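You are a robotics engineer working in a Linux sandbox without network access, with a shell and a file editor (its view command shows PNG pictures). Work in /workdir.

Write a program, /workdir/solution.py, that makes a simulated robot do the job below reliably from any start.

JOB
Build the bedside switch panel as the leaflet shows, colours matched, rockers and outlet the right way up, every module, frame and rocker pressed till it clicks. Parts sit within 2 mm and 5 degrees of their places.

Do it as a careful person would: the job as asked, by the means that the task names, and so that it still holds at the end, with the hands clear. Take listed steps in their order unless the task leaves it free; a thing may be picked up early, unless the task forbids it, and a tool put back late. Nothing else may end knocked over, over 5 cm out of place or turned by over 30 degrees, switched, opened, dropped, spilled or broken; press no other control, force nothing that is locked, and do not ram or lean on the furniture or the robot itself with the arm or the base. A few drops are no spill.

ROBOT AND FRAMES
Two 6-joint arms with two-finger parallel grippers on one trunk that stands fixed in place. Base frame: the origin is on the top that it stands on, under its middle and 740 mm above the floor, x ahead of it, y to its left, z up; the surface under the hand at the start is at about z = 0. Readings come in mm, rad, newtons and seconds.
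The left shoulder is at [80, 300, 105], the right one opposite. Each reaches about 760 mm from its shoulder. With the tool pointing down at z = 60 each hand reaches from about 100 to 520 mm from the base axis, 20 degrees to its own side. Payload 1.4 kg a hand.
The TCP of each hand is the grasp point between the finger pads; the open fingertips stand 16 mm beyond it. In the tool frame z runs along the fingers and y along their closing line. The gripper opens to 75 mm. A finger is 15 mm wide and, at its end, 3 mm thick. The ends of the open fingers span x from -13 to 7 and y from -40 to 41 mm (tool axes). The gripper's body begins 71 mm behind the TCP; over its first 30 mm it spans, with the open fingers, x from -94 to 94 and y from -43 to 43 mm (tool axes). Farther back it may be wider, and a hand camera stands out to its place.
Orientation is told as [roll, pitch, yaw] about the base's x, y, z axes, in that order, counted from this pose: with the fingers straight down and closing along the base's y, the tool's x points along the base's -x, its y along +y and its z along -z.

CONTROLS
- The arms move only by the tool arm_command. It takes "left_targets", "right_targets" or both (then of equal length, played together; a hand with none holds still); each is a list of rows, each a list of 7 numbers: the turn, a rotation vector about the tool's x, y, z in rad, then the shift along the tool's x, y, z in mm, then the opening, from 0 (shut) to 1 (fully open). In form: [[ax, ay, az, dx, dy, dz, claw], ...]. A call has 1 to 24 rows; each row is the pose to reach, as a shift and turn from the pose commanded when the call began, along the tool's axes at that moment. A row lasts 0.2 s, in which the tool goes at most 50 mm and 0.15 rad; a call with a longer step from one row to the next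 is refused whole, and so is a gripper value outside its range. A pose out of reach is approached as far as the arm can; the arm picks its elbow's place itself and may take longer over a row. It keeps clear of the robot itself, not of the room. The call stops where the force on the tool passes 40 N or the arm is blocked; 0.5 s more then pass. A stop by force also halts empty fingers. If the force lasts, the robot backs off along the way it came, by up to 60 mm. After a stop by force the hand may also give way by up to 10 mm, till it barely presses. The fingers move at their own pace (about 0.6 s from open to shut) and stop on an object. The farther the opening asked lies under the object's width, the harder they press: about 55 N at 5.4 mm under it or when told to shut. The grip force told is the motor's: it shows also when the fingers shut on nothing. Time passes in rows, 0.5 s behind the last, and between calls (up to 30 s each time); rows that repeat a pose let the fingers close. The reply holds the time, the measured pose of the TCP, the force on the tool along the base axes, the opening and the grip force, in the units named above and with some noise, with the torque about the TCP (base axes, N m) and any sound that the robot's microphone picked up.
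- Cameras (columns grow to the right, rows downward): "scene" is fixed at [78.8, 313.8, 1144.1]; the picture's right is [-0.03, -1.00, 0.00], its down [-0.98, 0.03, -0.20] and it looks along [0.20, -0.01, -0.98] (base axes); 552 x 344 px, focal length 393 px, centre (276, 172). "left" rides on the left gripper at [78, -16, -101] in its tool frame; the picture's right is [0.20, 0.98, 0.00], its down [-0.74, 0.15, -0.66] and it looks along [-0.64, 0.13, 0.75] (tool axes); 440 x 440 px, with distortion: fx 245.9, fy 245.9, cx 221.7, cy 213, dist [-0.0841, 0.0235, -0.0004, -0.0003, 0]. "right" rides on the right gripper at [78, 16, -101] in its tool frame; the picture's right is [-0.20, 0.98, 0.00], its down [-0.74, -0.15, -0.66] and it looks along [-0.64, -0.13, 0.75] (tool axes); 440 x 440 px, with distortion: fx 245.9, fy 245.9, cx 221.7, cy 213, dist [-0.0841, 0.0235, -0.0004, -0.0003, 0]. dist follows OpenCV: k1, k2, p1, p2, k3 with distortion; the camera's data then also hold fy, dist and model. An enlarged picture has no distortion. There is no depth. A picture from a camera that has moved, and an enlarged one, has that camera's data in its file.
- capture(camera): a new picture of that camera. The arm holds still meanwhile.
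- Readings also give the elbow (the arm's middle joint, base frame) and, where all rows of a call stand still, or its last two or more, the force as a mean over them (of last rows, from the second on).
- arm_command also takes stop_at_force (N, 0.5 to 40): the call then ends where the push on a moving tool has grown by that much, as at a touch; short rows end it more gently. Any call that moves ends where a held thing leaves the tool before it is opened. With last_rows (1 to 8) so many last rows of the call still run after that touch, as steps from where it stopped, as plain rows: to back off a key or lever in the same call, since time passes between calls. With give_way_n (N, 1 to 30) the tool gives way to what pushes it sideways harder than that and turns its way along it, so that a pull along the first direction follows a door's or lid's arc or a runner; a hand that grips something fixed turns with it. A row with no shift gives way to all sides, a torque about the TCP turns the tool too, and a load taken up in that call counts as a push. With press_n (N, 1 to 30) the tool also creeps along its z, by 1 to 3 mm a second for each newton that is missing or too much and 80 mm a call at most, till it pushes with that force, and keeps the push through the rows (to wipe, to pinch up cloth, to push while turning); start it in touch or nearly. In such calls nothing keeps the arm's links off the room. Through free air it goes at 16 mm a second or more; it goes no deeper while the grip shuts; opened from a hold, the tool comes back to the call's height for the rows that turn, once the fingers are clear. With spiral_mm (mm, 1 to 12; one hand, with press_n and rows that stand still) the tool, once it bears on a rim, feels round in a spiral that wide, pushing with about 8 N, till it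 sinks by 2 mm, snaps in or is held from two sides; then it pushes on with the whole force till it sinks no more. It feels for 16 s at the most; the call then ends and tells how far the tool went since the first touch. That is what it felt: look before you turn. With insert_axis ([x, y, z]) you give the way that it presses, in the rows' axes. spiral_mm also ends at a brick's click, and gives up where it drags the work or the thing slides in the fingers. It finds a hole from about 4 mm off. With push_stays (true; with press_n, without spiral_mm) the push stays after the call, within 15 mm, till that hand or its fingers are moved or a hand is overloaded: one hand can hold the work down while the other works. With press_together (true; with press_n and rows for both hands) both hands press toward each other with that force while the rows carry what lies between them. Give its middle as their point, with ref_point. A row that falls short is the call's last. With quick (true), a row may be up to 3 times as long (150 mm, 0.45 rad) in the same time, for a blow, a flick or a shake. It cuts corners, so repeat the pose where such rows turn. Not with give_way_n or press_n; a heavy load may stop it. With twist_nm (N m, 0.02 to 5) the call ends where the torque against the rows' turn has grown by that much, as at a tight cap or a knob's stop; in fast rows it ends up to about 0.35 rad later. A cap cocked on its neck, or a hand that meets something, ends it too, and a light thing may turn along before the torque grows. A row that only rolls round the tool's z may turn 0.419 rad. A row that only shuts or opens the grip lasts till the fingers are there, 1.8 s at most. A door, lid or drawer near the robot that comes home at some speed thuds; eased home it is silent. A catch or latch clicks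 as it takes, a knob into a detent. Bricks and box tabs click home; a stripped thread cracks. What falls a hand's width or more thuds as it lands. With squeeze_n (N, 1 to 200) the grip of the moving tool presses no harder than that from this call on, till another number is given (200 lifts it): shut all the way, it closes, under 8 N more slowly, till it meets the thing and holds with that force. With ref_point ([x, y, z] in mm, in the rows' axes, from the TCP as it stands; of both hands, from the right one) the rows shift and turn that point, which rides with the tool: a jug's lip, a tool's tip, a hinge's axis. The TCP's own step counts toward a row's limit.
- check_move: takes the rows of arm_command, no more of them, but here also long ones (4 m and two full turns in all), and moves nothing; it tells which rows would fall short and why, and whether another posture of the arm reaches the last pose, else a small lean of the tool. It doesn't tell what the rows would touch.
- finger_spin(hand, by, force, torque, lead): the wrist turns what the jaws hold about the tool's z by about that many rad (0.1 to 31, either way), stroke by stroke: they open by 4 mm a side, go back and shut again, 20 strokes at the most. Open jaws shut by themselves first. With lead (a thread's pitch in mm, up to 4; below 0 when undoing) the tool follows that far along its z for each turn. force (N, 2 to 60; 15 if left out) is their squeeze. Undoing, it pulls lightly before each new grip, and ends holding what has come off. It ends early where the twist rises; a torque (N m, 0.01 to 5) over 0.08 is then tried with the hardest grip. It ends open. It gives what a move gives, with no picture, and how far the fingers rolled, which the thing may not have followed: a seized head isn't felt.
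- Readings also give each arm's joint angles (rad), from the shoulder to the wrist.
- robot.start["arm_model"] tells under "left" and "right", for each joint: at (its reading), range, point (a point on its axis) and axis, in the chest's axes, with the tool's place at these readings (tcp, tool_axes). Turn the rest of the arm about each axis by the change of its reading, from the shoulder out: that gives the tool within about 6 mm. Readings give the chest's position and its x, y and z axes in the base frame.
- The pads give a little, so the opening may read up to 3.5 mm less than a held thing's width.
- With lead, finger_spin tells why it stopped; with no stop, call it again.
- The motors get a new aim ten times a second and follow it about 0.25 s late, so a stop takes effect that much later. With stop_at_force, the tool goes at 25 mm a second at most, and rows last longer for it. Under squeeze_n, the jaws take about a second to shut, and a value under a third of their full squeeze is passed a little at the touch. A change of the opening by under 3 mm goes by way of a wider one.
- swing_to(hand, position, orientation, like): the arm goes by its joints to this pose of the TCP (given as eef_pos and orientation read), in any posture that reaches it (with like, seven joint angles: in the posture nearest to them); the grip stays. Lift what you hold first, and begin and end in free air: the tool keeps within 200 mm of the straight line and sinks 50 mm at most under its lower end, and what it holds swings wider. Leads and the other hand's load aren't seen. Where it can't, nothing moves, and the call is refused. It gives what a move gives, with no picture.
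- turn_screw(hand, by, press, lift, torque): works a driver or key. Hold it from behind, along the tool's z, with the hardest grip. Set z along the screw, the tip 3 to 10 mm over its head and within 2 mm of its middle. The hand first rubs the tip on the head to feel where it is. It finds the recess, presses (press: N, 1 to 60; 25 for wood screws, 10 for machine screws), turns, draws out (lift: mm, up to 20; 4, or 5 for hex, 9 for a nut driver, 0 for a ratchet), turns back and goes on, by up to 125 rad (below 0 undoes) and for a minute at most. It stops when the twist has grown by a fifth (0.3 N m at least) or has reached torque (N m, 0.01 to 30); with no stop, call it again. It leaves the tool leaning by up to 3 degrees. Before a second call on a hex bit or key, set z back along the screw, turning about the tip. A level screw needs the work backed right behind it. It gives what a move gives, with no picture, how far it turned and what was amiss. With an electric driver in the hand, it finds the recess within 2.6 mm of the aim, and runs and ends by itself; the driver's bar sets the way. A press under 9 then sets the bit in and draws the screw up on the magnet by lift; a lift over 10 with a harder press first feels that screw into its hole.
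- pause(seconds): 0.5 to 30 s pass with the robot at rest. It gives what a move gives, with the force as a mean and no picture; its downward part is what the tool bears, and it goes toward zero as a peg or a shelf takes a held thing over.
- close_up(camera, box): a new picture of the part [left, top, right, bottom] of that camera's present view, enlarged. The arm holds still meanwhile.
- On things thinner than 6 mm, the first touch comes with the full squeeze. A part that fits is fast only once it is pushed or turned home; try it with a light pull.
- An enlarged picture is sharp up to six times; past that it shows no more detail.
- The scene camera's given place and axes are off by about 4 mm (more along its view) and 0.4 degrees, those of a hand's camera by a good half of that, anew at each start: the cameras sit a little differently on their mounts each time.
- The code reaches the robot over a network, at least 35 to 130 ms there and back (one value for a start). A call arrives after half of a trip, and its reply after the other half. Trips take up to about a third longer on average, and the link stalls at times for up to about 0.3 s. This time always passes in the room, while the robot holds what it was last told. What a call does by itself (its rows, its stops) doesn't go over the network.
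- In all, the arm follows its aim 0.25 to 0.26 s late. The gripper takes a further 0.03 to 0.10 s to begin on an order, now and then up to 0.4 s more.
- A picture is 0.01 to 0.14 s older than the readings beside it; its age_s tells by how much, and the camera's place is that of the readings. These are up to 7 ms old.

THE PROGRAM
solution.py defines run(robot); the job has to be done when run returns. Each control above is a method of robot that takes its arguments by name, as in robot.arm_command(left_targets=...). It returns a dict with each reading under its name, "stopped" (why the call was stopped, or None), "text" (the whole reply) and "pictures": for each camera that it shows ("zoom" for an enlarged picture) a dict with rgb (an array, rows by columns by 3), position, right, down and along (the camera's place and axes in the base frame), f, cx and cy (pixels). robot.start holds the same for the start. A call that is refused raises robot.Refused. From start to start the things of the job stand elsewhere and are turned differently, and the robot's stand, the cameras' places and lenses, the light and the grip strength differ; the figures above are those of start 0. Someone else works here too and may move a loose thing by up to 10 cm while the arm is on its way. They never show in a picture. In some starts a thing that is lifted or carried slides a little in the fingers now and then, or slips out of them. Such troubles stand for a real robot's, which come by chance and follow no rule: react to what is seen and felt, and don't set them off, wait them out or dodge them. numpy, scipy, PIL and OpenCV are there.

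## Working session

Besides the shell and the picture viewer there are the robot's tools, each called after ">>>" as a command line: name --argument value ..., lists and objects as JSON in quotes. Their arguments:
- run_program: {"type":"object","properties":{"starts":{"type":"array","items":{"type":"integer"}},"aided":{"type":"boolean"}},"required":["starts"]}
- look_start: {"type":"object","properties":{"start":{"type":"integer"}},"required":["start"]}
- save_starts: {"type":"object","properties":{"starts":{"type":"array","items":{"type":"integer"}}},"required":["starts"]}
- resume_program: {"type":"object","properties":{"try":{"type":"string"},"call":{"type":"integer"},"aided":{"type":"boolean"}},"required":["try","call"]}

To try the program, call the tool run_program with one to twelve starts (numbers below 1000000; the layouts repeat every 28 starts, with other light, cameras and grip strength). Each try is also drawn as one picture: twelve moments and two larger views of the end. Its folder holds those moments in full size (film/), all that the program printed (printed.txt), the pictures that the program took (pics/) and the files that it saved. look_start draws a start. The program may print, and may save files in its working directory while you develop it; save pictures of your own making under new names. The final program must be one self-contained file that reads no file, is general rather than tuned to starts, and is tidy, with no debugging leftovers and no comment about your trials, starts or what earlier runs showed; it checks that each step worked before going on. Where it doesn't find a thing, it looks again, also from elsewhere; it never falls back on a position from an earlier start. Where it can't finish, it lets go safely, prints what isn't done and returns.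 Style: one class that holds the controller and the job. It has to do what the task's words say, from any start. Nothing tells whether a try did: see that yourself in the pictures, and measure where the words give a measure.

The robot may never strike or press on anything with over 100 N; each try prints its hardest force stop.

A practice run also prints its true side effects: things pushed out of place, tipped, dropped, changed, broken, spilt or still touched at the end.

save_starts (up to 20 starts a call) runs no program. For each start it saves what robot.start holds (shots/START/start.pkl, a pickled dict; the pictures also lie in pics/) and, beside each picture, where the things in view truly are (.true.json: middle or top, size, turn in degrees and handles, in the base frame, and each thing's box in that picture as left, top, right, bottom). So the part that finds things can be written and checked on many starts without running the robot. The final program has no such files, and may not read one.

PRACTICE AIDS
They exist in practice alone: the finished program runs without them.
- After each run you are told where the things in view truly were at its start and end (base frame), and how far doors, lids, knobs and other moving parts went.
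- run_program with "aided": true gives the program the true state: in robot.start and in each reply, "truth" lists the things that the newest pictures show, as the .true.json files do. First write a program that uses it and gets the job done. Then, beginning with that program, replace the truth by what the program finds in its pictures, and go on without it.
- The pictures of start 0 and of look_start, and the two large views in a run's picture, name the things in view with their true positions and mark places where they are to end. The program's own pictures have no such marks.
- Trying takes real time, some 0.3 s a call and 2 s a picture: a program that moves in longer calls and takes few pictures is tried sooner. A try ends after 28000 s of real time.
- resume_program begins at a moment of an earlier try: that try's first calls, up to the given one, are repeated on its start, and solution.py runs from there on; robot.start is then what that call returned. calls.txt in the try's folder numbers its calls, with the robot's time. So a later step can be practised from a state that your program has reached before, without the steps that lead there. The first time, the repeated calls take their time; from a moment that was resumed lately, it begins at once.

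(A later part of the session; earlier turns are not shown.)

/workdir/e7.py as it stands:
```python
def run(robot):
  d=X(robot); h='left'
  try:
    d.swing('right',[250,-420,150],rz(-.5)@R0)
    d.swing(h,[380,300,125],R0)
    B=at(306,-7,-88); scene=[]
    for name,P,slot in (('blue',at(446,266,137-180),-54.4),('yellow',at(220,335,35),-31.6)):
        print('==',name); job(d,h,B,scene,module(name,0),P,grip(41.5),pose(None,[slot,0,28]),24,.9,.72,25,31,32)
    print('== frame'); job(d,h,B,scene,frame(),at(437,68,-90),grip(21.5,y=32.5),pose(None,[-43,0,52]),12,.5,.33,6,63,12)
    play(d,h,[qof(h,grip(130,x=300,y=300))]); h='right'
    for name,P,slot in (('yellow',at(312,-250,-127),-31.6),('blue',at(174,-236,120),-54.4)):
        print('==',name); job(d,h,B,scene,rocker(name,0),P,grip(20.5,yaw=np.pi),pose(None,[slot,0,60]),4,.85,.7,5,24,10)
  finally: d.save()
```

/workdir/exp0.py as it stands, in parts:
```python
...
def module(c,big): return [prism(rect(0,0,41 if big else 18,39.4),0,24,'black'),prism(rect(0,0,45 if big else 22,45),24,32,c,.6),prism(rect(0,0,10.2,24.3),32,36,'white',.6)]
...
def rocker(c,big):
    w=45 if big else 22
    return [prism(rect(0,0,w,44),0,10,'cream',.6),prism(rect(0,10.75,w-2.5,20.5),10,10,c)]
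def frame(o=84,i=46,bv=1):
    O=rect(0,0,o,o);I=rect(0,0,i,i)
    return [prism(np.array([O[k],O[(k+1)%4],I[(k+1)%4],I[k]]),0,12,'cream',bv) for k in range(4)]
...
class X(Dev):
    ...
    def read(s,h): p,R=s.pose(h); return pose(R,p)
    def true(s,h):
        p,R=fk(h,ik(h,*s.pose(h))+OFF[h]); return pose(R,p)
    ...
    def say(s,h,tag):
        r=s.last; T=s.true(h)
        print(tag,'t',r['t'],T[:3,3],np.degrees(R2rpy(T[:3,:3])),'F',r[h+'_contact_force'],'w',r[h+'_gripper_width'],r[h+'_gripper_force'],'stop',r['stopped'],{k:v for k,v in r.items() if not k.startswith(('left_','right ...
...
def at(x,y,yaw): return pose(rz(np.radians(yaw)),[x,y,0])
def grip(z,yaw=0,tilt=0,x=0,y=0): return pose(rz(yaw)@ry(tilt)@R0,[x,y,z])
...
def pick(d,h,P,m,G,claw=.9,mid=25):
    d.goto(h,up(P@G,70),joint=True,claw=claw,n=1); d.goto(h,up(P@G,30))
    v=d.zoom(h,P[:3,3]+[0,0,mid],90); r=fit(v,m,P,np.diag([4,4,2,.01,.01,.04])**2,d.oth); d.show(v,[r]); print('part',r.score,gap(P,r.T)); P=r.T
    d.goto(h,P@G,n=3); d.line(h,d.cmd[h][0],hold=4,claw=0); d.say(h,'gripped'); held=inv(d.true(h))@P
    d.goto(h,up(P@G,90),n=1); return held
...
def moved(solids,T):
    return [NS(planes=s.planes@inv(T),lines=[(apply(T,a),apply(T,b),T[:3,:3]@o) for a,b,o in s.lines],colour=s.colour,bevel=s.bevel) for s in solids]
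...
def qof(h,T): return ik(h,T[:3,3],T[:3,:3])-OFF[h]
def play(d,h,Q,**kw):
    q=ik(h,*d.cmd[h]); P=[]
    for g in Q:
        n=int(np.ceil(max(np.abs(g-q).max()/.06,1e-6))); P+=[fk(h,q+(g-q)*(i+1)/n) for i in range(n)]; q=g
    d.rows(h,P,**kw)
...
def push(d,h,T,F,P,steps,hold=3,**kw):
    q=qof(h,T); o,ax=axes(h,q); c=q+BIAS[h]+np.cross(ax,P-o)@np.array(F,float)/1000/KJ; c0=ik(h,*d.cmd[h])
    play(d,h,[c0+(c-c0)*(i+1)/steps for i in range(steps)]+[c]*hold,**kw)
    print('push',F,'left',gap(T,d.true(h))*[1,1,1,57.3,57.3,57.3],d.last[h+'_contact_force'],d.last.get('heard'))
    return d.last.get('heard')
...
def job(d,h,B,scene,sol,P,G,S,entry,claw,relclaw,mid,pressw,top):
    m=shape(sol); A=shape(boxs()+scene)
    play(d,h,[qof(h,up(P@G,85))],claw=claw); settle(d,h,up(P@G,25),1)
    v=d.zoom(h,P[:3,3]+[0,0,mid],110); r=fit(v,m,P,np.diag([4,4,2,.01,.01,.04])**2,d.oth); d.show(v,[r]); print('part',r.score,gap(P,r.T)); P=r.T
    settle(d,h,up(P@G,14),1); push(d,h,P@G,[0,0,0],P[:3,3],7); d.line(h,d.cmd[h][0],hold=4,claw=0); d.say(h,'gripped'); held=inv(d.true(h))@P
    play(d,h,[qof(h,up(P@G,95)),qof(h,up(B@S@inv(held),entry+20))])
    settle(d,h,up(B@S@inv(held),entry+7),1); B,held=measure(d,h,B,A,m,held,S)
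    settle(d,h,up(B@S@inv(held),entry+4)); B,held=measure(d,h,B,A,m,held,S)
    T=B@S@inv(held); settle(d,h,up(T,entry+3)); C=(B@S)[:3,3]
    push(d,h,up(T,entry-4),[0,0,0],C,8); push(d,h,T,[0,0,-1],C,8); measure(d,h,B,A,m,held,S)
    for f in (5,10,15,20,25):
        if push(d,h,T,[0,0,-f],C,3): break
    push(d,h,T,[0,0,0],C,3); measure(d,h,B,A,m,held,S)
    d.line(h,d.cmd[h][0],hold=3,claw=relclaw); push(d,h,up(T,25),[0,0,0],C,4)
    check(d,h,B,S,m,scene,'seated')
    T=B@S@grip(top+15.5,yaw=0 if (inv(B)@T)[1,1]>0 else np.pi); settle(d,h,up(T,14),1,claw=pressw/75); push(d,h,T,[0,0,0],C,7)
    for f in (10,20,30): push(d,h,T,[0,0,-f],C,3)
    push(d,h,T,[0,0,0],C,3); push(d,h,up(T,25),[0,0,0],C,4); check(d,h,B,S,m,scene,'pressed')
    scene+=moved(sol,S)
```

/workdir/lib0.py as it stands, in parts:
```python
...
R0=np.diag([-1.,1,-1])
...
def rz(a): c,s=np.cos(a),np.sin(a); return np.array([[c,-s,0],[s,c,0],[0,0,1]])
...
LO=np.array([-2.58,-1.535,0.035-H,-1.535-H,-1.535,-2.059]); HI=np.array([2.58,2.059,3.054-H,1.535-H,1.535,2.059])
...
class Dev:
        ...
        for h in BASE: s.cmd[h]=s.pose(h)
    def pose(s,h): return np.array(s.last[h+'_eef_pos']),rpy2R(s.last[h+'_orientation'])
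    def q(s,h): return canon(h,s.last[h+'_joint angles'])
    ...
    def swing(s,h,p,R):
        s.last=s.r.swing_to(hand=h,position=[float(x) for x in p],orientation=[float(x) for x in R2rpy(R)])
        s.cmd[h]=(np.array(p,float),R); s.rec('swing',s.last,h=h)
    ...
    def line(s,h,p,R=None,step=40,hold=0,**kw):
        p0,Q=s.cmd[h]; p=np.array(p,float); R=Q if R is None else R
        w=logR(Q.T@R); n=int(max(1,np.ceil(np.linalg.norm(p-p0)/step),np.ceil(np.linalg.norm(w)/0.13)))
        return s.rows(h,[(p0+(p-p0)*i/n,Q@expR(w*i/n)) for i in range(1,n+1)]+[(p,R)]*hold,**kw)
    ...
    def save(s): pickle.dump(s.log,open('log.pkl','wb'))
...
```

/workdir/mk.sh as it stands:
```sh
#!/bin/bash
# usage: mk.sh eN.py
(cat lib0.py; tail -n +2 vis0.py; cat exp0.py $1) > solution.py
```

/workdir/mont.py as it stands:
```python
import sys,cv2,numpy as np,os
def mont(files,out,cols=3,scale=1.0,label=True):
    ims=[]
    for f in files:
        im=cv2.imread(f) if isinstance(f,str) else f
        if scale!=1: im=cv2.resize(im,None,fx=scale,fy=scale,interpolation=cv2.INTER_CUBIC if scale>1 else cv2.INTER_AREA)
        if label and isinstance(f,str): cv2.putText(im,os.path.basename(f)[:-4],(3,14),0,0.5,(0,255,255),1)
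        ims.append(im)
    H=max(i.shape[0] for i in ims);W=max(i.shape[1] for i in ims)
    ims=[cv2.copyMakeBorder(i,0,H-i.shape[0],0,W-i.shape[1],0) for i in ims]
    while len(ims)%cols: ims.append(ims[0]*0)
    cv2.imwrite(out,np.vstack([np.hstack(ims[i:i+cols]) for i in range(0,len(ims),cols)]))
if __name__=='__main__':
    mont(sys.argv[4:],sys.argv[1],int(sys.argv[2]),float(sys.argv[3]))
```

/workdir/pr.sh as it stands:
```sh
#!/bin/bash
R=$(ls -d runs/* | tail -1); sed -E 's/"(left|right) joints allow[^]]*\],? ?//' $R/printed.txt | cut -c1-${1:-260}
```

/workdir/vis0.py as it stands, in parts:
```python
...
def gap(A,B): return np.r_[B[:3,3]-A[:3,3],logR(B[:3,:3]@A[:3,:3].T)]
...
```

>>> run_program --starts '[27]' --aided true

```text
start 27: the program crashed; ended at 28 s after 12 calls; force stops 0; side effects: module bed is still touched; picture: runs/011_start27/film.png
truly, at the start (base frame, mm): switch box middle [306.0, -7.0, 26.0], turned -88.0 degrees; red switch module middle [222.0, 266.0, 18.0], turned -107.0 degrees; do-not-disturb rocker middle [341.0, -352.0, 5.0], turned 96.0 degrees; green switch module middle [518.0, 337.0, 18.0], turned -68.0 degrees; make-up-room rocker middle [182.0, -310.0, 5.0], turned -98.0 degrees; blue switch module middle [446.0, 266.0, 18.0], turned 137.0 degrees; bed lamp rocker middle [174.0, -236.0, 5.0], turned 120.0 degrees; yellow switch module middle [220.0, 335.0, 18.0], turned -145.0 degrees; desk lamp rocker middle [312.0, -250.0, 5.0], turned -127.0 degrees; grey switch module middle [365.0, 244.0, 18.0], turned 101.0 degrees; master rocker middle [434.0, -263.0, 5.0], turned 11.0 degrees; outlet module middle [400.0, 344.0, 18.0], turned 169.0 degrees; cover frame middle [483.0,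 170.0, 6.0], turned 176.0 degrees; cover frame middle [437.0, 68.0, 6.0], turned -90.0 degrees; cover frame middle [479.0, -44.0, 6.0], turned -162.0 degrees; cover frame middle [437.0, -162.0, 6.0], turned -90.0 degrees
truly, at the end (base frame, mm): switch box middle [306.0, -7.0, 26.0], turned -88.0 degrees; red switch module middle [222.0, 266.0, 18.0], turned -107.0 degrees; do-not-disturb rocker middle [341.0, -352.0, 5.0], turned 96.0 degrees; green switch module middle [518.0, 337.0, 18.0], turned -68.0 degrees; make-up-room rocker middle [182.0, -310.0, 5.0], turned -98.0 degrees; blue switch module middle [446.0, 267.0, 90.0], turned 137.0 degrees; bed lamp rocker middle [174.0, -236.0, 5.0], turned 120.0 degrees; desk lamp rocker middle [312.0, -250.0, 5.0], turned -127.0 degrees; grey switch module middle [365.0, 244.0, 18.0], turned 101.0 degrees; master rocker middle [434.0, -263.0, 5.0], turned 11.0 degrees; outlet module middle [400.0, 344.0, 18.0], turned 169.0 degrees; cover frame middle [483.0, 170.0, 6.0], turned 176.0 degrees; cover frame middle [437.0, 68.0, 6.0], turned -90.0 degrees; cover frame middle [479.0, -44.0, 6.0], turned -162.0 degrees; cover frame middle [437.0, -162.0, 6.0], turned -90.0 degrees; shampoo bottle middle [252.0, -495.0, 65.0], turned -90.0 degrees
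== blue
settle [ 0.135 -0.18   0.01  -0.043  0.093 -0.03 ] [ 0.  -2.3  3.5 -2.8  1.   0.5]
part 0.5369889848857706 [ 1.778  2.506 -1.881  0.012 -0.001 -0.016]
settle [-0.217  0.25  -0.88   0.011  0.309  0.025] [-0.8 -5.   3.9 -4.2  0.6  0.4]
push [0, 0, 0] left [ 0.512  0.143  2.349 -0.065 -0.306  0.031] [0.2, 0.2, 1.0] None
gripped t 21.1 [448.152 268.269  41.453] [  0.624   0.168 -43.757] F [-1.4, 0.0, 0.3] w 43.4 53.9 stop None {"left joints allow a turn about the tool's z of": [1.396, -2.618]}
  ! None ['left hand out of reach, approached as far as the arm can: row 7 (row 7: joint 4 at its end (1 is at the shoulder); short by 7.0 mm and 0.0 rad)']
settle [143.695 220.92   11.144   0.631  -0.423  43.873] [-725.9 -183.4  321.1 -140.2  -12.7  -39.9]
Traceback (most recent call last):
  File "solution.py", line 379, in run
    print('==',name); job(d,h,B,scene,module(name,0),P,grip(41.5),pose(None,[slot,0,28]),24,.9,.72,25,31,32)
                      ~~~^^^^^^^^^^^^^^^^^^^^^^^^^^^^^^^^^^^^^^^^^^^^^^^^^^^^^^^^^^^^^^^^^^^^^^^^^^^^^^^^^^^
  File "solution.py", line 359, in job
    settle(d,h,up(B@S@inv(held),entry+7),1); B,held=measure(d,h,B,A,m,held,S)
                                                    ~~~~~~~^^^^^^^^^^^^^^^^^^
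  File "solution.py", line 351, in measure
    print('measure %.2f %.2f'%(r.score,rb.score),'in box frame',gap(S,inv(rb.T)@r.T)*[1,1,1,57.3,57.3,57.3])
                                       ^^^^^^^^
AttributeError: 'NoneType' object has no attribute 'score'
```

```bash
cd /workdir && ./pr.sh 170; ls $(ls -d runs/* | tail -1)
```

```text
== blue
settle [ 0.135 -0.18   0.01  -0.043  0.093 -0.03 ] [ 0.  -2.3  3.5 -2.8  1.   0.5]
part 0.5369889848857706 [ 1.778  2.506 -1.881  0.012 -0.001 -0.016]
settle [-0.217  0.25  -0.88   0.011  0.309  0.025] [-0.8 -5.   3.9 -4.2  0.6  0.4]
push [0, 0, 0] left [ 0.512  0.143  2.349 -0.065 -0.306  0.031] [0.2, 0.2, 1.0] None
gripped t 21.1 [448.152 268.269  41.453] [  0.624   0.168 -43.757] F [-1.4, 0.0, 0.3] w 43.4 53.9 stop None {}
  ! None ['left hand out of reach, approached as far as the arm can: row 7 (row 7: joint 4 at its end (1 is at the shoulder); short by 7.0 mm and 0.0 rad)']
settle [143.695 220.92   11.144   0.631  -0.423  43.873] [-725.9 -183.4  321.1 -140.2  -12.7  -39.9]
Traceback (most recent call last):
  File "solution.py", line 379, in run
    print('==',name); job(d,h,B,scene,module(name,0),P,grip(41.5),pose(None,[slot,0,28]),24,.9,.72,25,31,32)
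                      ~~~^^^^^^^^^^^^^^^^^^^^^^^^^^^^^^^^^^^^^^^^^^^^^^^^^^^^^^^^^^^^^^^^^^^^^^^^^^^^^^^^^^^
  File "solution.py", line 359, in job
    settle(d,h,up(B@S@inv(held),entry+7),1); B,held=measure(d,h,B,A,m,held,S)
                                                    ~~~~~~~^^^^^^^^^^^^^^^^^^
  File "solution.py", line 351, in measure
    print('measure %.2f %.2f'%(r.score,rb.score),'in box frame',gap(S,inv(rb.T)@r.T)*[1,1,1,57.3,57.3,57.3])
                                       ^^^^^^^^
AttributeError: 'NoneType' object has no attribute 'score'
calls.txt
film
film.png
log.pkl
o01.png
o02.png
pics
printed.txt
solution.py
```

```bash
cd /workdir && python3 - <<'E'
s=open('exp0.py').read()
s=s.replace("    for g in Q:\n        n=int","    for g in Q:\n        g=np.clip(g,LO+.01,HI-.01); n=int")
s=s.replace("push(d,h,P@G,[0,0,0],P[:3,3],7)","push(d,h,P@G,[0,0,-.8],P[:3,3],7)")
s=s.replace("d.line(h,d.cmd[h][0],hold=4,claw=0); d.say(h,'gripped')","d.line(h,d.cmd[h][0],hold=4,claw=0); d.say(h,'gripped'); print(gap(P@G,d.true(h)))")
open('exp0.py','w').write(s)
E
./mk.sh e7.py; python3 -c "import solution"
```

```text
(no output)
```

>>> run_program --starts '[27]' --aided true

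```text
start 27: the program crashed; ended at 158 s after 68 calls; force stops 0; side effects: none; picture: runs/012_start27/film.png
truly, at the start (base frame, mm): switch box middle [306.0, -7.0, 26.0], turned -88.0 degrees; red switch module middle [222.0, 266.0, 18.0], turned -107.0 degrees; do-not-disturb rocker middle [341.0, -352.0, 5.0], turned 96.0 degrees; green switch module middle [518.0, 337.0, 18.0], turned -68.0 degrees; make-up-room rocker middle [182.0, -310.0, 5.0], turned -98.0 degrees; blue switch module middle [446.0, 266.0, 18.0], turned 137.0 degrees; bed lamp rocker middle [174.0, -236.0, 5.0], turned 120.0 degrees; yellow switch module middle [220.0, 335.0, 18.0], turned -145.0 degrees; desk lamp rocker middle [312.0, -250.0, 5.0], turned -127.0 degrees; grey switch module middle [365.0, 244.0, 18.0], turned 101.0 degrees; master rocker middle [434.0, -263.0, 5.0], turned 11.0 degrees; outlet module middle [400.0, 344.0, 18.0], turned 169.0 degrees; cover frame middle [483.0, 170.0, 6.0], turned 176.0 degrees; cover frame middle [437.0, 68.0, 6.0], turned -90.0 degrees; cover frame middle [479.0, -44.0, 6.0], turned -162.0 degrees; cover frame middle [437.0, -162.0, 6.0], turned -90.0 degrees
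truly, at the end (base frame, mm): switch box middle [306.0, -7.0, 26.0], turned -88.0 degrees; do-not-disturb rocker middle [341.0, -352.0, 5.0], turned 96.0 degrees; green switch module middle [518.0, 337.0, 18.0], turned -68.0 degrees; make-up-room rocker middle [182.0, -310.0, 5.0], turned -98.0 degrees; blue switch module middle [304.0, 48.0, 46.0], turned 92.0 degrees; bed lamp rocker middle [174.0, -236.0, 5.0], turned 120.0 degrees; yellow switch module middle [305.0, 25.0, 46.0], turned 92.0 degrees; desk lamp rocker middle [312.0, -250.0, 5.0], turned -127.0 degrees; grey switch module middle [365.0, 244.0, 18.0], turned 101.0 degrees; master rocker middle [434.0, -263.0, 5.0], turned 11.0 degrees; outlet module middle [400.0, 344.0, 18.0], turned 169.0 degrees; cover frame middle [483.0, 170.0, 6.0], turned 176.0 degrees; cover frame middle [437.0, 68.0, 6.0], turned -90.0 degrees; cover frame middle [479.0, -44.0, 6.0], turned -162.0 degrees; cover frame middle [437.0, -162.0, 6.0], turned -90.0 degrees; shampoo bottle middle [252.0, -495.0, 65.0], turned -90.0 degrees
5 -3.9  3.4 -3.  -0.5 -0.6]
push [0, 0, 0] left [ 0.519  0.076  1.304  0.157  0.007 -0.074] [2.6, -1.6, 1.0] None
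push [0, 0, -1] left [-0.043 -0.557  7.235 -0.502 -0.448 -0.054] [0.6, -1.3, 6.4] None
measure 0.62 0.60 in box frame [0.667 0.161 7.67  0.53  0.025 0.107]
push [0, 0, -5] left [-0.15  -0.749  6.215 -0.51  -0.334 -0.059] [0.3, -0.1, 7.4] None
push [0, 0, -10] left [-0.362 -1.139  4.404 -0.406 -0.273  0.053] [0.9, -1.2, 11.6] None
  ! None ['heard: snap']
push [0, 0, -15] left [-0.187 -1.118 -2.93  -0.022  0.108 -0.193] [-1.5, 0.7, 12.7] snap
push [0, 0, 0] left [ 0.037 -0.125 -1.     0.045  0.    -0.188] [-1.4, 0.8, -1.6] None
measure 0.54 0.64 in box frame [-0.376 -0.575  1.031 -0.745 -1.143 -0.668]
push [0, 0, 0] left [ 0.228 -0.036 -1.416  0.263  0.19  -0.196] [-1.4, 1.9, -1.6] None
seated 0.571267303615662 0.6244540758918612 [ 0.167 -0.743 -0.676 -0.011 -0.003 -0.001]
settle [ 0.281  0.138  0.362  0.034 -0.223 -0.131] [ 0.5  1.6 -4.7  3.7 -2.3  0.4]
push [0, 0, 0] left [-0.07  -0.414  1.769  0.091 -0.279 -0.129] [1.2, -0.3, 0.1] None
push [0, 0, -10] left [-0.188 -0.58  -1.683  0.069  0.006 -0.023] [-1.3, 0.8, 8.0] None
push [0, 0, -20] left [-0.692 -0.883 -2.88   0.127  0.01  -0.138] [-0.1, -1.8, 17.5] None
push [0, 0, -30] left [-1.675  0.036 -5.395  0.621  0.333 -0.203] [-1.4, -0.4, 27.4] None
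push [0, 0, 0] left [-0.642  1.31  -0.119  0.482 -0.136 -0.076] [-2.9, 2.3, -0.1] None
push [0, 0, 0] left [ 0.132  0.999 -1.917  0.375 -0.2   -0.074] [-0.1, -0.4, -1.1] None
pressed 0.6713929798451008 0.6319492757058274 [ 0.441 -0.886 -1.465 -0.006 -0.01   0.   ]
== frame
Traceback (most recent call last):
  File "solution.py", line 380, in run
    print('== frame'); job(d,h,B,scene,frame(),at(437,68,-90),grip(21.5,y=32.5),pose(None,[-43,0,52]),12,.5,.33,6,63,12)
                       ~~~^^^^^^^^^^^^^^^^^^^^^^^^^^^^^^^^^^^^^^^^^^^^^^^^^^^^^^^^^^^^^^^^^^^^^^^^^^^^^^^^^^^^^^^^^^^^^^
  File "solution.py", line 355, in job
    play(d,h,[qof(h,up(P@G,85))],claw=claw); settle(d,h,up(P@G,25),1)
              ~~~^^^^^^^^^^^^^^
  File "solution.py", line 328, in qof
    def qof(h,T): return ik(h,T[:3,3],T[:3,:3])-OFF[h]
                         ~~~~~~~~~~~~~~~~~~~~~~^~~~~~~
TypeError: unsupported operand type(s) for -: 'NoneType' and 'float'
```

```bash
cd /workdir && ./pr.sh 120 | head -52; tail -3 runs/012_start27/calls.txt; cat > e8.py <<'E'
def run(robot):
  d=X(robot); h='left'
  try:
    d.swing(h,[300,50,120],rz(-1.55)@R0)
    B=at(306,-7,-88); scene=[]
    for name,slot in (('blue',-54.4),('yellow',-31.6)): scene+=moved(module(name,0),pose(None,[slot,0,28]))
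    print('== frame'); job(d,h,B,scene,frame(),at(437,68,-90),grip(21.5,y=-32.5),pose(None,[-43,0,52]),12,.5,.33,6,63,12)
    play(d,h,[qof(h,grip(130,x=300,y=300))]); h='right'; d.swing(h,[300,-300,130],R0)
    for name,P,slot in (('yellow',at(312,-250,-127),-31.6),('blue',at(174,-236,120),-54.4)):
        print('==',name); job(d,h,B,scene,rocker(name,0),P,grip(20.5,yaw=np.pi),pose(None,[slot,0,60]),4,.85,.7,5,24,10)
  finally: d.save()
E
sed -i 's/^    def pose(s,h): return np.array(s.last/    def pose(s,h): return np.array(s.last/' lib0.py; ./mk.sh e8.py
```

```text
== blue
settle [-0.569  0.04  -0.388 -0.044  0.088  0.084] [-0.4  0.7 -2.8  0.7  1.  -1.1]
part 0.5371290673594474 [ 1.423  2.278 -1.592  0.008  0.006 -0.018]
settle [ 0.142  0.719 -0.101  0.068 -0.025  0.17 ] [-1.7  0.2 -1.7  1.  -0.6 -2.1]
push [0, 0, -0.8] left [ 0.764 -0.496  0.994 -0.038 -0.231 -0.058] [0.5, -0.8, 0.5] None
gripped t 21.1 [448.152 267.663  40.489] [  0.08    0.551 -44.057] F [-1.8, 0.2, 0.5] w 43.5 53.9 stop None {}
[ 0.462 -0.286  0.583 -0.    -0.    -0.   ]
settle [-0.535 -0.558 -1.004 -0.033  0.128 -0.122] [ 0.1 -0.9 -3.9  3.1  1.9 -0.7]
measure 0.62 0.63 in box frame [ 1.638 -0.144 28.068  1.301  0.328  0.799]
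settle [-0.475  0.056 -0.339 -0.099  0.213 -0.048] [-1.2  0.  -4.8  2.4  5.   0.6]
measure 0.61 0.67 in box frame [ 0.76  -1.041 27.61  -0.013  0.087 -0.047]
settle [ 0.478  0.364  0.734  0.095  0.021 -0.049] [-1.5 -2.   1.8 -2.7  0.3  1. ]
push [0, 0, 0] left [ 0.346 -0.004  1.223 -0.077  0.008 -0.049] [0.2, 0.1, -0.6] None
push [0, 0, -1] left [-0.12  -0.427  6.929 -0.799 -0.333 -0.036] [-0.3, -0.9, 4.5] None
measure 0.56 0.49 in box frame [ 0.31  -0.084  6.964 -0.115 -0.177 -0.046]
push [0, 0, -5] left [-0.432 -1.233  5.715 -0.584 -0.206 -0.041] [0.1, -2.0, 7.3] None
push [0, 0, -10] left [-0.53  -1.031  4.822 -0.47  -0.198 -0.042] [-0.6, -0.1, 10.6] None
push [0, 0, -15] left [-0.24  -1.023  3.098 -0.421 -0.018 -0.106] [-1.7, -0.4, 15.3] None
  ! None ['heard: snap']
push [0, 0, -20] left [-0.364 -1.206 -3.705 -0.087  0.121 -0.168] [0.5, -1.4, 17.6] snap
push [0, 0, 0] left [-0.137 -0.221 -1.347 -0.009 -0.16  -0.157] [-0.4, 1.1, -0.8] None
measure 0.56 0.59 in box frame [ 0.286 -0.36  -0.255 -0.473 -0.687 -0.596]
push [0, 0, 0] left [ 0.552 -0.441 -1.447  0.214 -0.087 -0.102] [0.8, 1.0, -0.3] None
seated 0.6237818845417965 0.6170862910716615 [ 0.214 -0.572 -0.451 -0.016 -0.006  0.003]
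settle [-0.099 -0.093  0.467 -0.031  0.014 -0.068] [-0.1  0.  -1.8  0.7  1.6 -0.1]
push [0, 0, 0] left [ 0.149 -0.45   3.182 -0.191 -0.171 -0.061] [-0.2, 0.5, 0.4] None
push [0, 0, -10] left [-0.076 -1.242 -1.239  0.078  0.018 -0.067] [-0.8, -0.5, 8.6] None
push [0, 0, -20] left [-0.179 -1.13  -2.457  0.071  0.134 -0.071] [-0.8, -0.6, 18.9] None
push [0, 0, -30] left [-1.264 -0.202 -4.972  0.339  0.383 -0.078] [-1.9, 0.0, 25.7] None
push [0, 0, 0] left [-0.233  0.65   0.138  0.385 -0.247 -0.058] [0.4, 0.1, -0.4] None
push [0, 0, 0] left [ 0.55   0.645 -1.476  0.492 -0.122 -0.005] [0.3, 0.0, -0.3] None
pressed 0.6242098654901088 0.6230280580393059 [ 0.346 -0.618 -1.027 -0.008 -0.011  0.002]
== yellow
settle [-0.129  0.303  0.502  0.151  0.079 -0.057] [ 0.6 -0.4 -1.  -0.5 -1.8 -1. ]
part 0.5450129298734386 [ 2.234  8.56  -1.684  0.022 -0.005 -0.022]
settle [-0.212 -0.263  0.011 -0.028 -0.065 -0.27 ] [ 0.8  1.6 -4.4  2.6  2.   2.5]
push [0, 0, -0.8] left [ 0.31   0.297  0.5   -0.007 -0.188 -0.213] [0.2, -0.1, 1.2] None
gripped t 100.2 [222.538 343.239  40.409] [ 0.785 -1.146 33.5  ] F [0.3, 1.4, 2.5] w 43.8 53.7 stop None {}
[ 0.511  0.593  0.604  0.    -0.004 -0.004]
settle [-0.006 -0.014  0.096  0.194  0.087 -0.09 ] [ 0.2 -4.1  2.4 -3.1  0.2  0. ]
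measure 0.63 0.64 in box frame [-1.087  0.902 31.071  1.456  1.09   0.684]
settle [ 0.083 -0.078 -0.252  0.089  0.015 -0.122] [ 0.1 -2.2 -1.6  1.1  0.3  0.7]
measure 0.63 0.66 in box frame [-0.145 -0.514 28.049 -0.413  0.095 -0.318]
settle [ 0.139 -0.253  0.402  0.155  0.005 -0.073] [ 0.5 -3.9  3.4 -3.  -0.5 -0.6]
push [0, 0, 0] left [ 0.519  0.076  1.304  0.157  0.007 -0.074] [2.6, -1.6, 1.0] None
push [0, 0, -1] left [-0.043 -0.557  7.235 -0.502 -0.448 -0.054] [0.6, -1.3, 6.4] None
measure 0.62 0.60 in box frame [0.667 0.161 7.67  0.53  0.025 0.107]
push [0, 0, -5] left [-0.15  -0.749  6.215 -0.51  -0.334 -0.059] [0.3, -0.1, 7.4] None
push [0, 0, -10] left [-0.362 -1.139  4.404 -0.406 -0.273  0.053] [0.9, -1.2, 11.6] None
  ! None ['heard: snap']
push [0, 0, -15] left [-0.187 -1.118 -2.93  -0.022  0.108 -0.193] [-1.5, 0.7, 12.7] snap
push [0, 0, 0] left [ 0.037 -0.125 -1.     0.045  0.    -0.188] [-1.4, 0.8, -1.6] None
66 156.2 s arm_command
67 158.2 s arm_command
68 158.2 s close_up
```

>>> resume_program --try "012_start27" --call 67 --aided true

```text
start 27: the program ran to its end; ended at 435 s after 113 calls; force stops 0; side effects: none; picture: runs/013_start27/film.png
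truly, at the start (base frame, mm): switch box middle [306.0, -7.0, 26.0], turned -88.0 degrees; red switch module middle [222.0, 266.0, 18.0], turned -107.0 degrees; do-not-disturb rocker middle [341.0, -352.0, 5.0], turned 96.0 degrees; green switch module middle [518.0, 337.0, 18.0], turned -68.0 degrees; make-up-room rocker middle [182.0, -310.0, 5.0], turned -98.0 degrees; blue switch module middle [446.0, 266.0, 18.0], turned 137.0 degrees; bed lamp rocker middle [174.0, -236.0, 5.0], turned 120.0 degrees; yellow switch module middle [220.0, 335.0, 18.0], turned -145.0 degrees; desk lamp rocker middle [312.0, -250.0, 5.0], turned -127.0 degrees; grey switch module middle [365.0, 244.0, 18.0], turned 101.0 degrees; master rocker middle [434.0, -263.0, 5.0], turned 11.0 degrees; outlet module middle [400.0, 344.0, 18.0], turned 169.0 degrees; cover frame middle [483.0, 170.0, 6.0], turned 176.0 degrees; cover frame middle [437.0, 68.0, 6.0], turned -90.0 degrees; cover frame middle [479.0, -44.0, 6.0], turned -162.0 degrees; cover frame middle [437.0, -162.0, 6.0], turned -90.0 degrees
truly, at the end (base frame, mm): switch box middle [306.0, -7.0, 26.0], turned -88.0 degrees; red switch module middle [222.0, 266.0, 18.0], turned -107.0 degrees; do-not-disturb rocker middle [341.0, -352.0, 5.0], turned 96.0 degrees; green switch module middle [518.0, 337.0, 18.0], turned -68.0 degrees; make-up-room rocker middle [182.0, -310.0, 5.0], turned -98.0 degrees; blue switch module middle [304.0, 48.0, 46.0], turned 92.0 degrees; bed lamp rocker middle [304.0, 48.0, 65.0], turned -88.0 degrees; yellow switch module middle [305.0, 25.0, 46.0], turned 92.0 degrees; desk lamp rocker middle [305.0, 25.0, 65.0], turned -88.0 degrees; grey switch module middle [365.0, 244.0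, 18.0], turned 101.0 degrees; master rocker middle [434.0, -263.0, 5.0], turned 11.0 degrees; outlet module middle [400.0, 344.0, 18.0], turned 169.0 degrees; cover frame middle [483.0, 170.0, 6.0], turned 176.0 degrees; cover frame middle [305.0, 36.0, 58.0], turned -88.0 degrees; cover frame middle [479.0, -44.0, 6.0], turned -162.0 degrees; cover frame middle [437.0, -162.0, 6.0], turned -90.0 degrees
 -0.401   0.091 -58.543] F [0.4, -0.5, 1.0] w 43.0 54.0 stop None {"right joints allow a turn about the tool's z of": [0.349, -1.222]}
[ 0.252 -0.416  0.175 -0.003  0.003 -0.001]
settle [-0.314  0.952 -0.975 -0.1   -0.144 -0.021] [-0.5 -2.6  1.1  2.3  2.   1.2]
measure 0.50 0.57 in box frame [ 2.657  0.19  10.379  2.093 -2.4   -2.529]
settle [-0.62  -0.506  1.471 -0.042  0.081 -0.06 ] [ 0.4 -0.1  4.2 -4.6  0.   1.2]
settle [-0.455  0.164 -0.642  0.015  0.085 -0.061] [-0.  -0.2 -0.6  0.3 -1.   2.2]
measure 0.43 0.59 in box frame [ 0.516 -1.086  8.359  1.487 -0.365 -0.179]
settle [ 0.032 -0.254  1.127  0.1   -0.129  0.115] [ 0.3  3.9 -0.5 -0.9  1.3 -1.2]
settle [ 0.219  0.756  1.096  0.214 -0.013 -0.222] [ 0.8  0.6  8.5 -4.  -0.9  3. ]
push [0, 0, 0] left [ 0.092  0.613  7.021  0.639 -0.373  0.091] [1.8, 1.6, 3.9] None
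push [0, 0, -1] left [-0.014  0.501  6.834  0.767 -0.533  0.135] [0.8, 1.8, 4.2] None
measure 0.50 0.56 in box frame [ 1.67  -0.546 10.344 -0.693  1.901  0.619]
push [0, 0, -5] left [ 0.282  0.191  6.038  0.653 -0.544  0.078] [-1.1, -1.6, 5.4] None
push [0, 0, -10] left [ 0.171  0.6    5.264  0.382 -0.737  0.239] [-0.2, 2.0, 11.3] None
push [0, 0, -15] left [ 0.052  0.911  3.937 -0.078 -1.353  0.433] [-1.9, 0.7, 15.8] None
push [0, 0, -20] left [-0.166  1.204  2.97  -0.167 -1.645  0.702] [-2.4, 1.0, 21.9] None
push [0, 0, -25] left [-0.468  0.785  1.671 -0.468 -1.498  0.832] [-2.5, 0.0, 25.7] None
push [0, 0, 0] left [-0.683 -1.083  6.005 -0.369 -0.686  0.368] [-4.4, -3.9, 0.4] None
measure 0.50 0.57 in box frame [ 0.727 -0.945  6.686  1.195 -2.358  0.567]
push [0, 0, 0] left [11.579 19.1   -1.6    4.358 -2.854  0.173] [-1.4, -1.5, -0.1] None
seated 0.48511918370657464 0.5996763751501182 [-0.609  0.699  5.296  0.001 -0.015  0.024]
settle [ 1.521  2.503 -3.969  0.456 -0.171  0.071] [ 1.1  0.2 -7.6 19.4 -1.9 -0. ]
push [0, 0, 0] left [-0.825 -0.907  1.645 -0.135  0.083  0.199] [0.2, -0.4, -0.9] None
push [0, 0, -10] left [-0.949 -0.425 -0.464 -0.424  0.178  0.146] [-0.2, -1.0, 9.4] None
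  ! None ['heard: snap']
push [0, 0, -20] left [-1.573 -2.211 -5.631 -1.227  0.186  0.205] [-1.4, 0.5, 17.0] snap
push [0, 0, -30] left [-1.883 -2.539 -7.836 -1.642  0.39   0.268] [-2.6, -1.6, 25.1] None
push [0, 0, 0] left [-0.815 -2.433 -0.137 -0.711  0.162  0.089] [1.2, 1.0, 0.1] None
push [0, 0, 0] left [10.017 16.125 -0.841  3.821 -2.606 -0.014] [-0.9, -1.6, -0.2] None
pressed 0.6004373620284029 0.5538331177447459 [-0.546 -2.324  2.847  0.046 -0.007 -0.007]
```

```bash
cd /workdir && ./pr.sh 130 | head -40; python3 mont.py v/a.png 4 0.6 $(ls -d runs/* | tail -1)/o*.png
```

```text
== frame
settle [-0.529  0.077 -0.106  0.051 -0.071 -0.184] [ 1.4  3.1 -5.7  3.1 -1.5  1.8]
part 0.5288156503244249 [-0.892 -1.78  -0.677 -0.008  0.001 -0.021]
settle [ 0.758 -0.703  0.796  0.004  0.005  0.174] [ 0.8 -2.9  7.7 -4.7 -0.9 -1.9]
push [0, 0, -0.8] left [-0.789  0.389 -0.536 -0.002  0.296  0.104] [-0.3, 0.5, -0.7] None
gripped t 177.1 [402.543  67.371  19.232] [ -0.223  -0.396 -91.112] F [0.7, -2.4, 0.7] w 17.6 54.1 stop None {}
[-1.091  0.289 -1.614  0.001  0.003  0.002]
settle [-0.079  0.745 -1.526  0.054  0.22   0.163] [-1.6 -1.9 -1.7  0.9  1.7 -1.1]
measure 0.38 0.59 in box frame [-1.018 -1.243 16.983  0.147 -0.449  0.931]
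settle [-0.038  0.03   0.434 -0.114  0.017 -0.153] [-0.9  0.4 -0.5 -0.1  2.   2. ]
measure 0.38 0.59 in box frame [-0.039 -0.241 16.751  0.075 -0.212 -0.021]
settle [-0.528  0.121 -0.593  0.009 -0.007 -0.017] [ 0.5 -0.2 -4.1  2.6  0.5 -1.8]
settle [-0.532 -0.292 -0.008  0.063  0.116 -0.191] [ 1.5 -2.2 -0.6 -1.   1.6  0.4]
push [0, 0, 0] left [-0.053 -0.267  2.003 -0.099 -0.012 -0.132] [-0.1, 0.8, -0.7] None
push [0, 0, -1] left [-0.772 -0.441  3.604 -0.1   -0.012 -0.247] [1.8, -1.1, 4.2] None
measure 0.50 0.61 in box frame [ 0.271 -1.18   3.871 -0.53   0.274 -0.53 ]
push [0, 0, -5] left [-1.174 -0.525  3.08  -0.113  0.1   -0.133] [-0.3, -0.6, 5.6] None
push [0, 0, -10] left [-1.272  0.005  2.056 -0.292  0.201 -0.021] [-0.4, 1.1, 10.3] None
push [0, 0, -15] left [-1.582 -0.7    1.927 -0.246  0.379 -0.138] [-0.7, -0.2, 15.9] None
push [0, 0, -20] left [-1.488 -0.465  1.339 -0.442  0.889 -0.204] [0.7, 0.3, 19.2] None
push [0, 0, -25] left [-3.278 -0.35  -0.181 -0.342  1.068 -0.32 ] [0.8, -0.2, 24.3] None
push [0, 0, 0] left [-0.268  0.399  3.589 -0.391 -0.039  0.155] [0.7, 1.1, 1.1] None
measure 0.51 0.62 in box frame [-0.105 -0.994  3.911 -0.565 -0.087 -0.219]
push [0, 0, 0] left [ 0.691 -0.217  0.475 -0.115  0.098  0.21 ] [-0.8, 0.3, -0.2] None
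seated 0.5056666779424259 0.5906061340543309 [-0.54   0.082  1.673 -0.008 -0.004  0.003]
settle [ 0.782  0.277  1.384 -0.188 -0.048  0.011] [-1.7  0.4  1.8 -2.   2.6  2.1]
push [0, 0, 0] left [ 0.334  0.339  1.203 -0.183 -0.165  0.015] [0.6, -0.1, 0.3] None
  ! None ['heard: snap']
push [0, 0, -10] left [ 0.216 -0.574 -1.183  0.1   -0.207  0.016] [-1.4, 1.0, 9.4] snap
push [0, 0, -20] left [ 0.017 -0.695 -2.621  0.455 -0.474  0.024] [-1.8, -0.4, 18.2] None
push [0, 0, -30] left [-1.165  0.122 -4.914  0.842 -0.333  0.02 ] [-1.6, 0.0, 27.0] None
push [0, 0, 0] left [ 0.347  0.485  0.04   0.481 -0.756 -0.083] [-0.4, -0.5, 0.2] None
push [0, 0, 0] left [ 0.634  0.794 -2.084  0.528 -0.578 -0.031] [-1.0, 0.1, -1.4] None
pressed 0.4728771493644101 0.632059450821649 [ 0.018 -0.162 -0.423 -0.005 -0.005  0.003]
== yellow
settle [-0.255 -0.55  -0.269 -0.01   0.009  0.033] [ 1.4  1.  -2.3  1.1  0.1 -2. ]
part 0.5367554379315076 [ 0.035 -2.638 -2.645 -0.007  0.002  0.018]
settle [-0.138 -0.126  0.49  -0.104  0.037  0.034] [ 0.2  0.9  0.  -2.2  1.6 -1.1]
push [0, 0, -0.8] left [-0.011  0.502  0.241 -0.09  -0.047  0.033] [-0.4, 0.5, -0.4] None
gripped t 265.6 [ 311.751 -252.194   17.893] [-0.208  0.438 53.946] F [-0.2, -0.7, 0.4] w 43.6 53.9 stop None {}
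```

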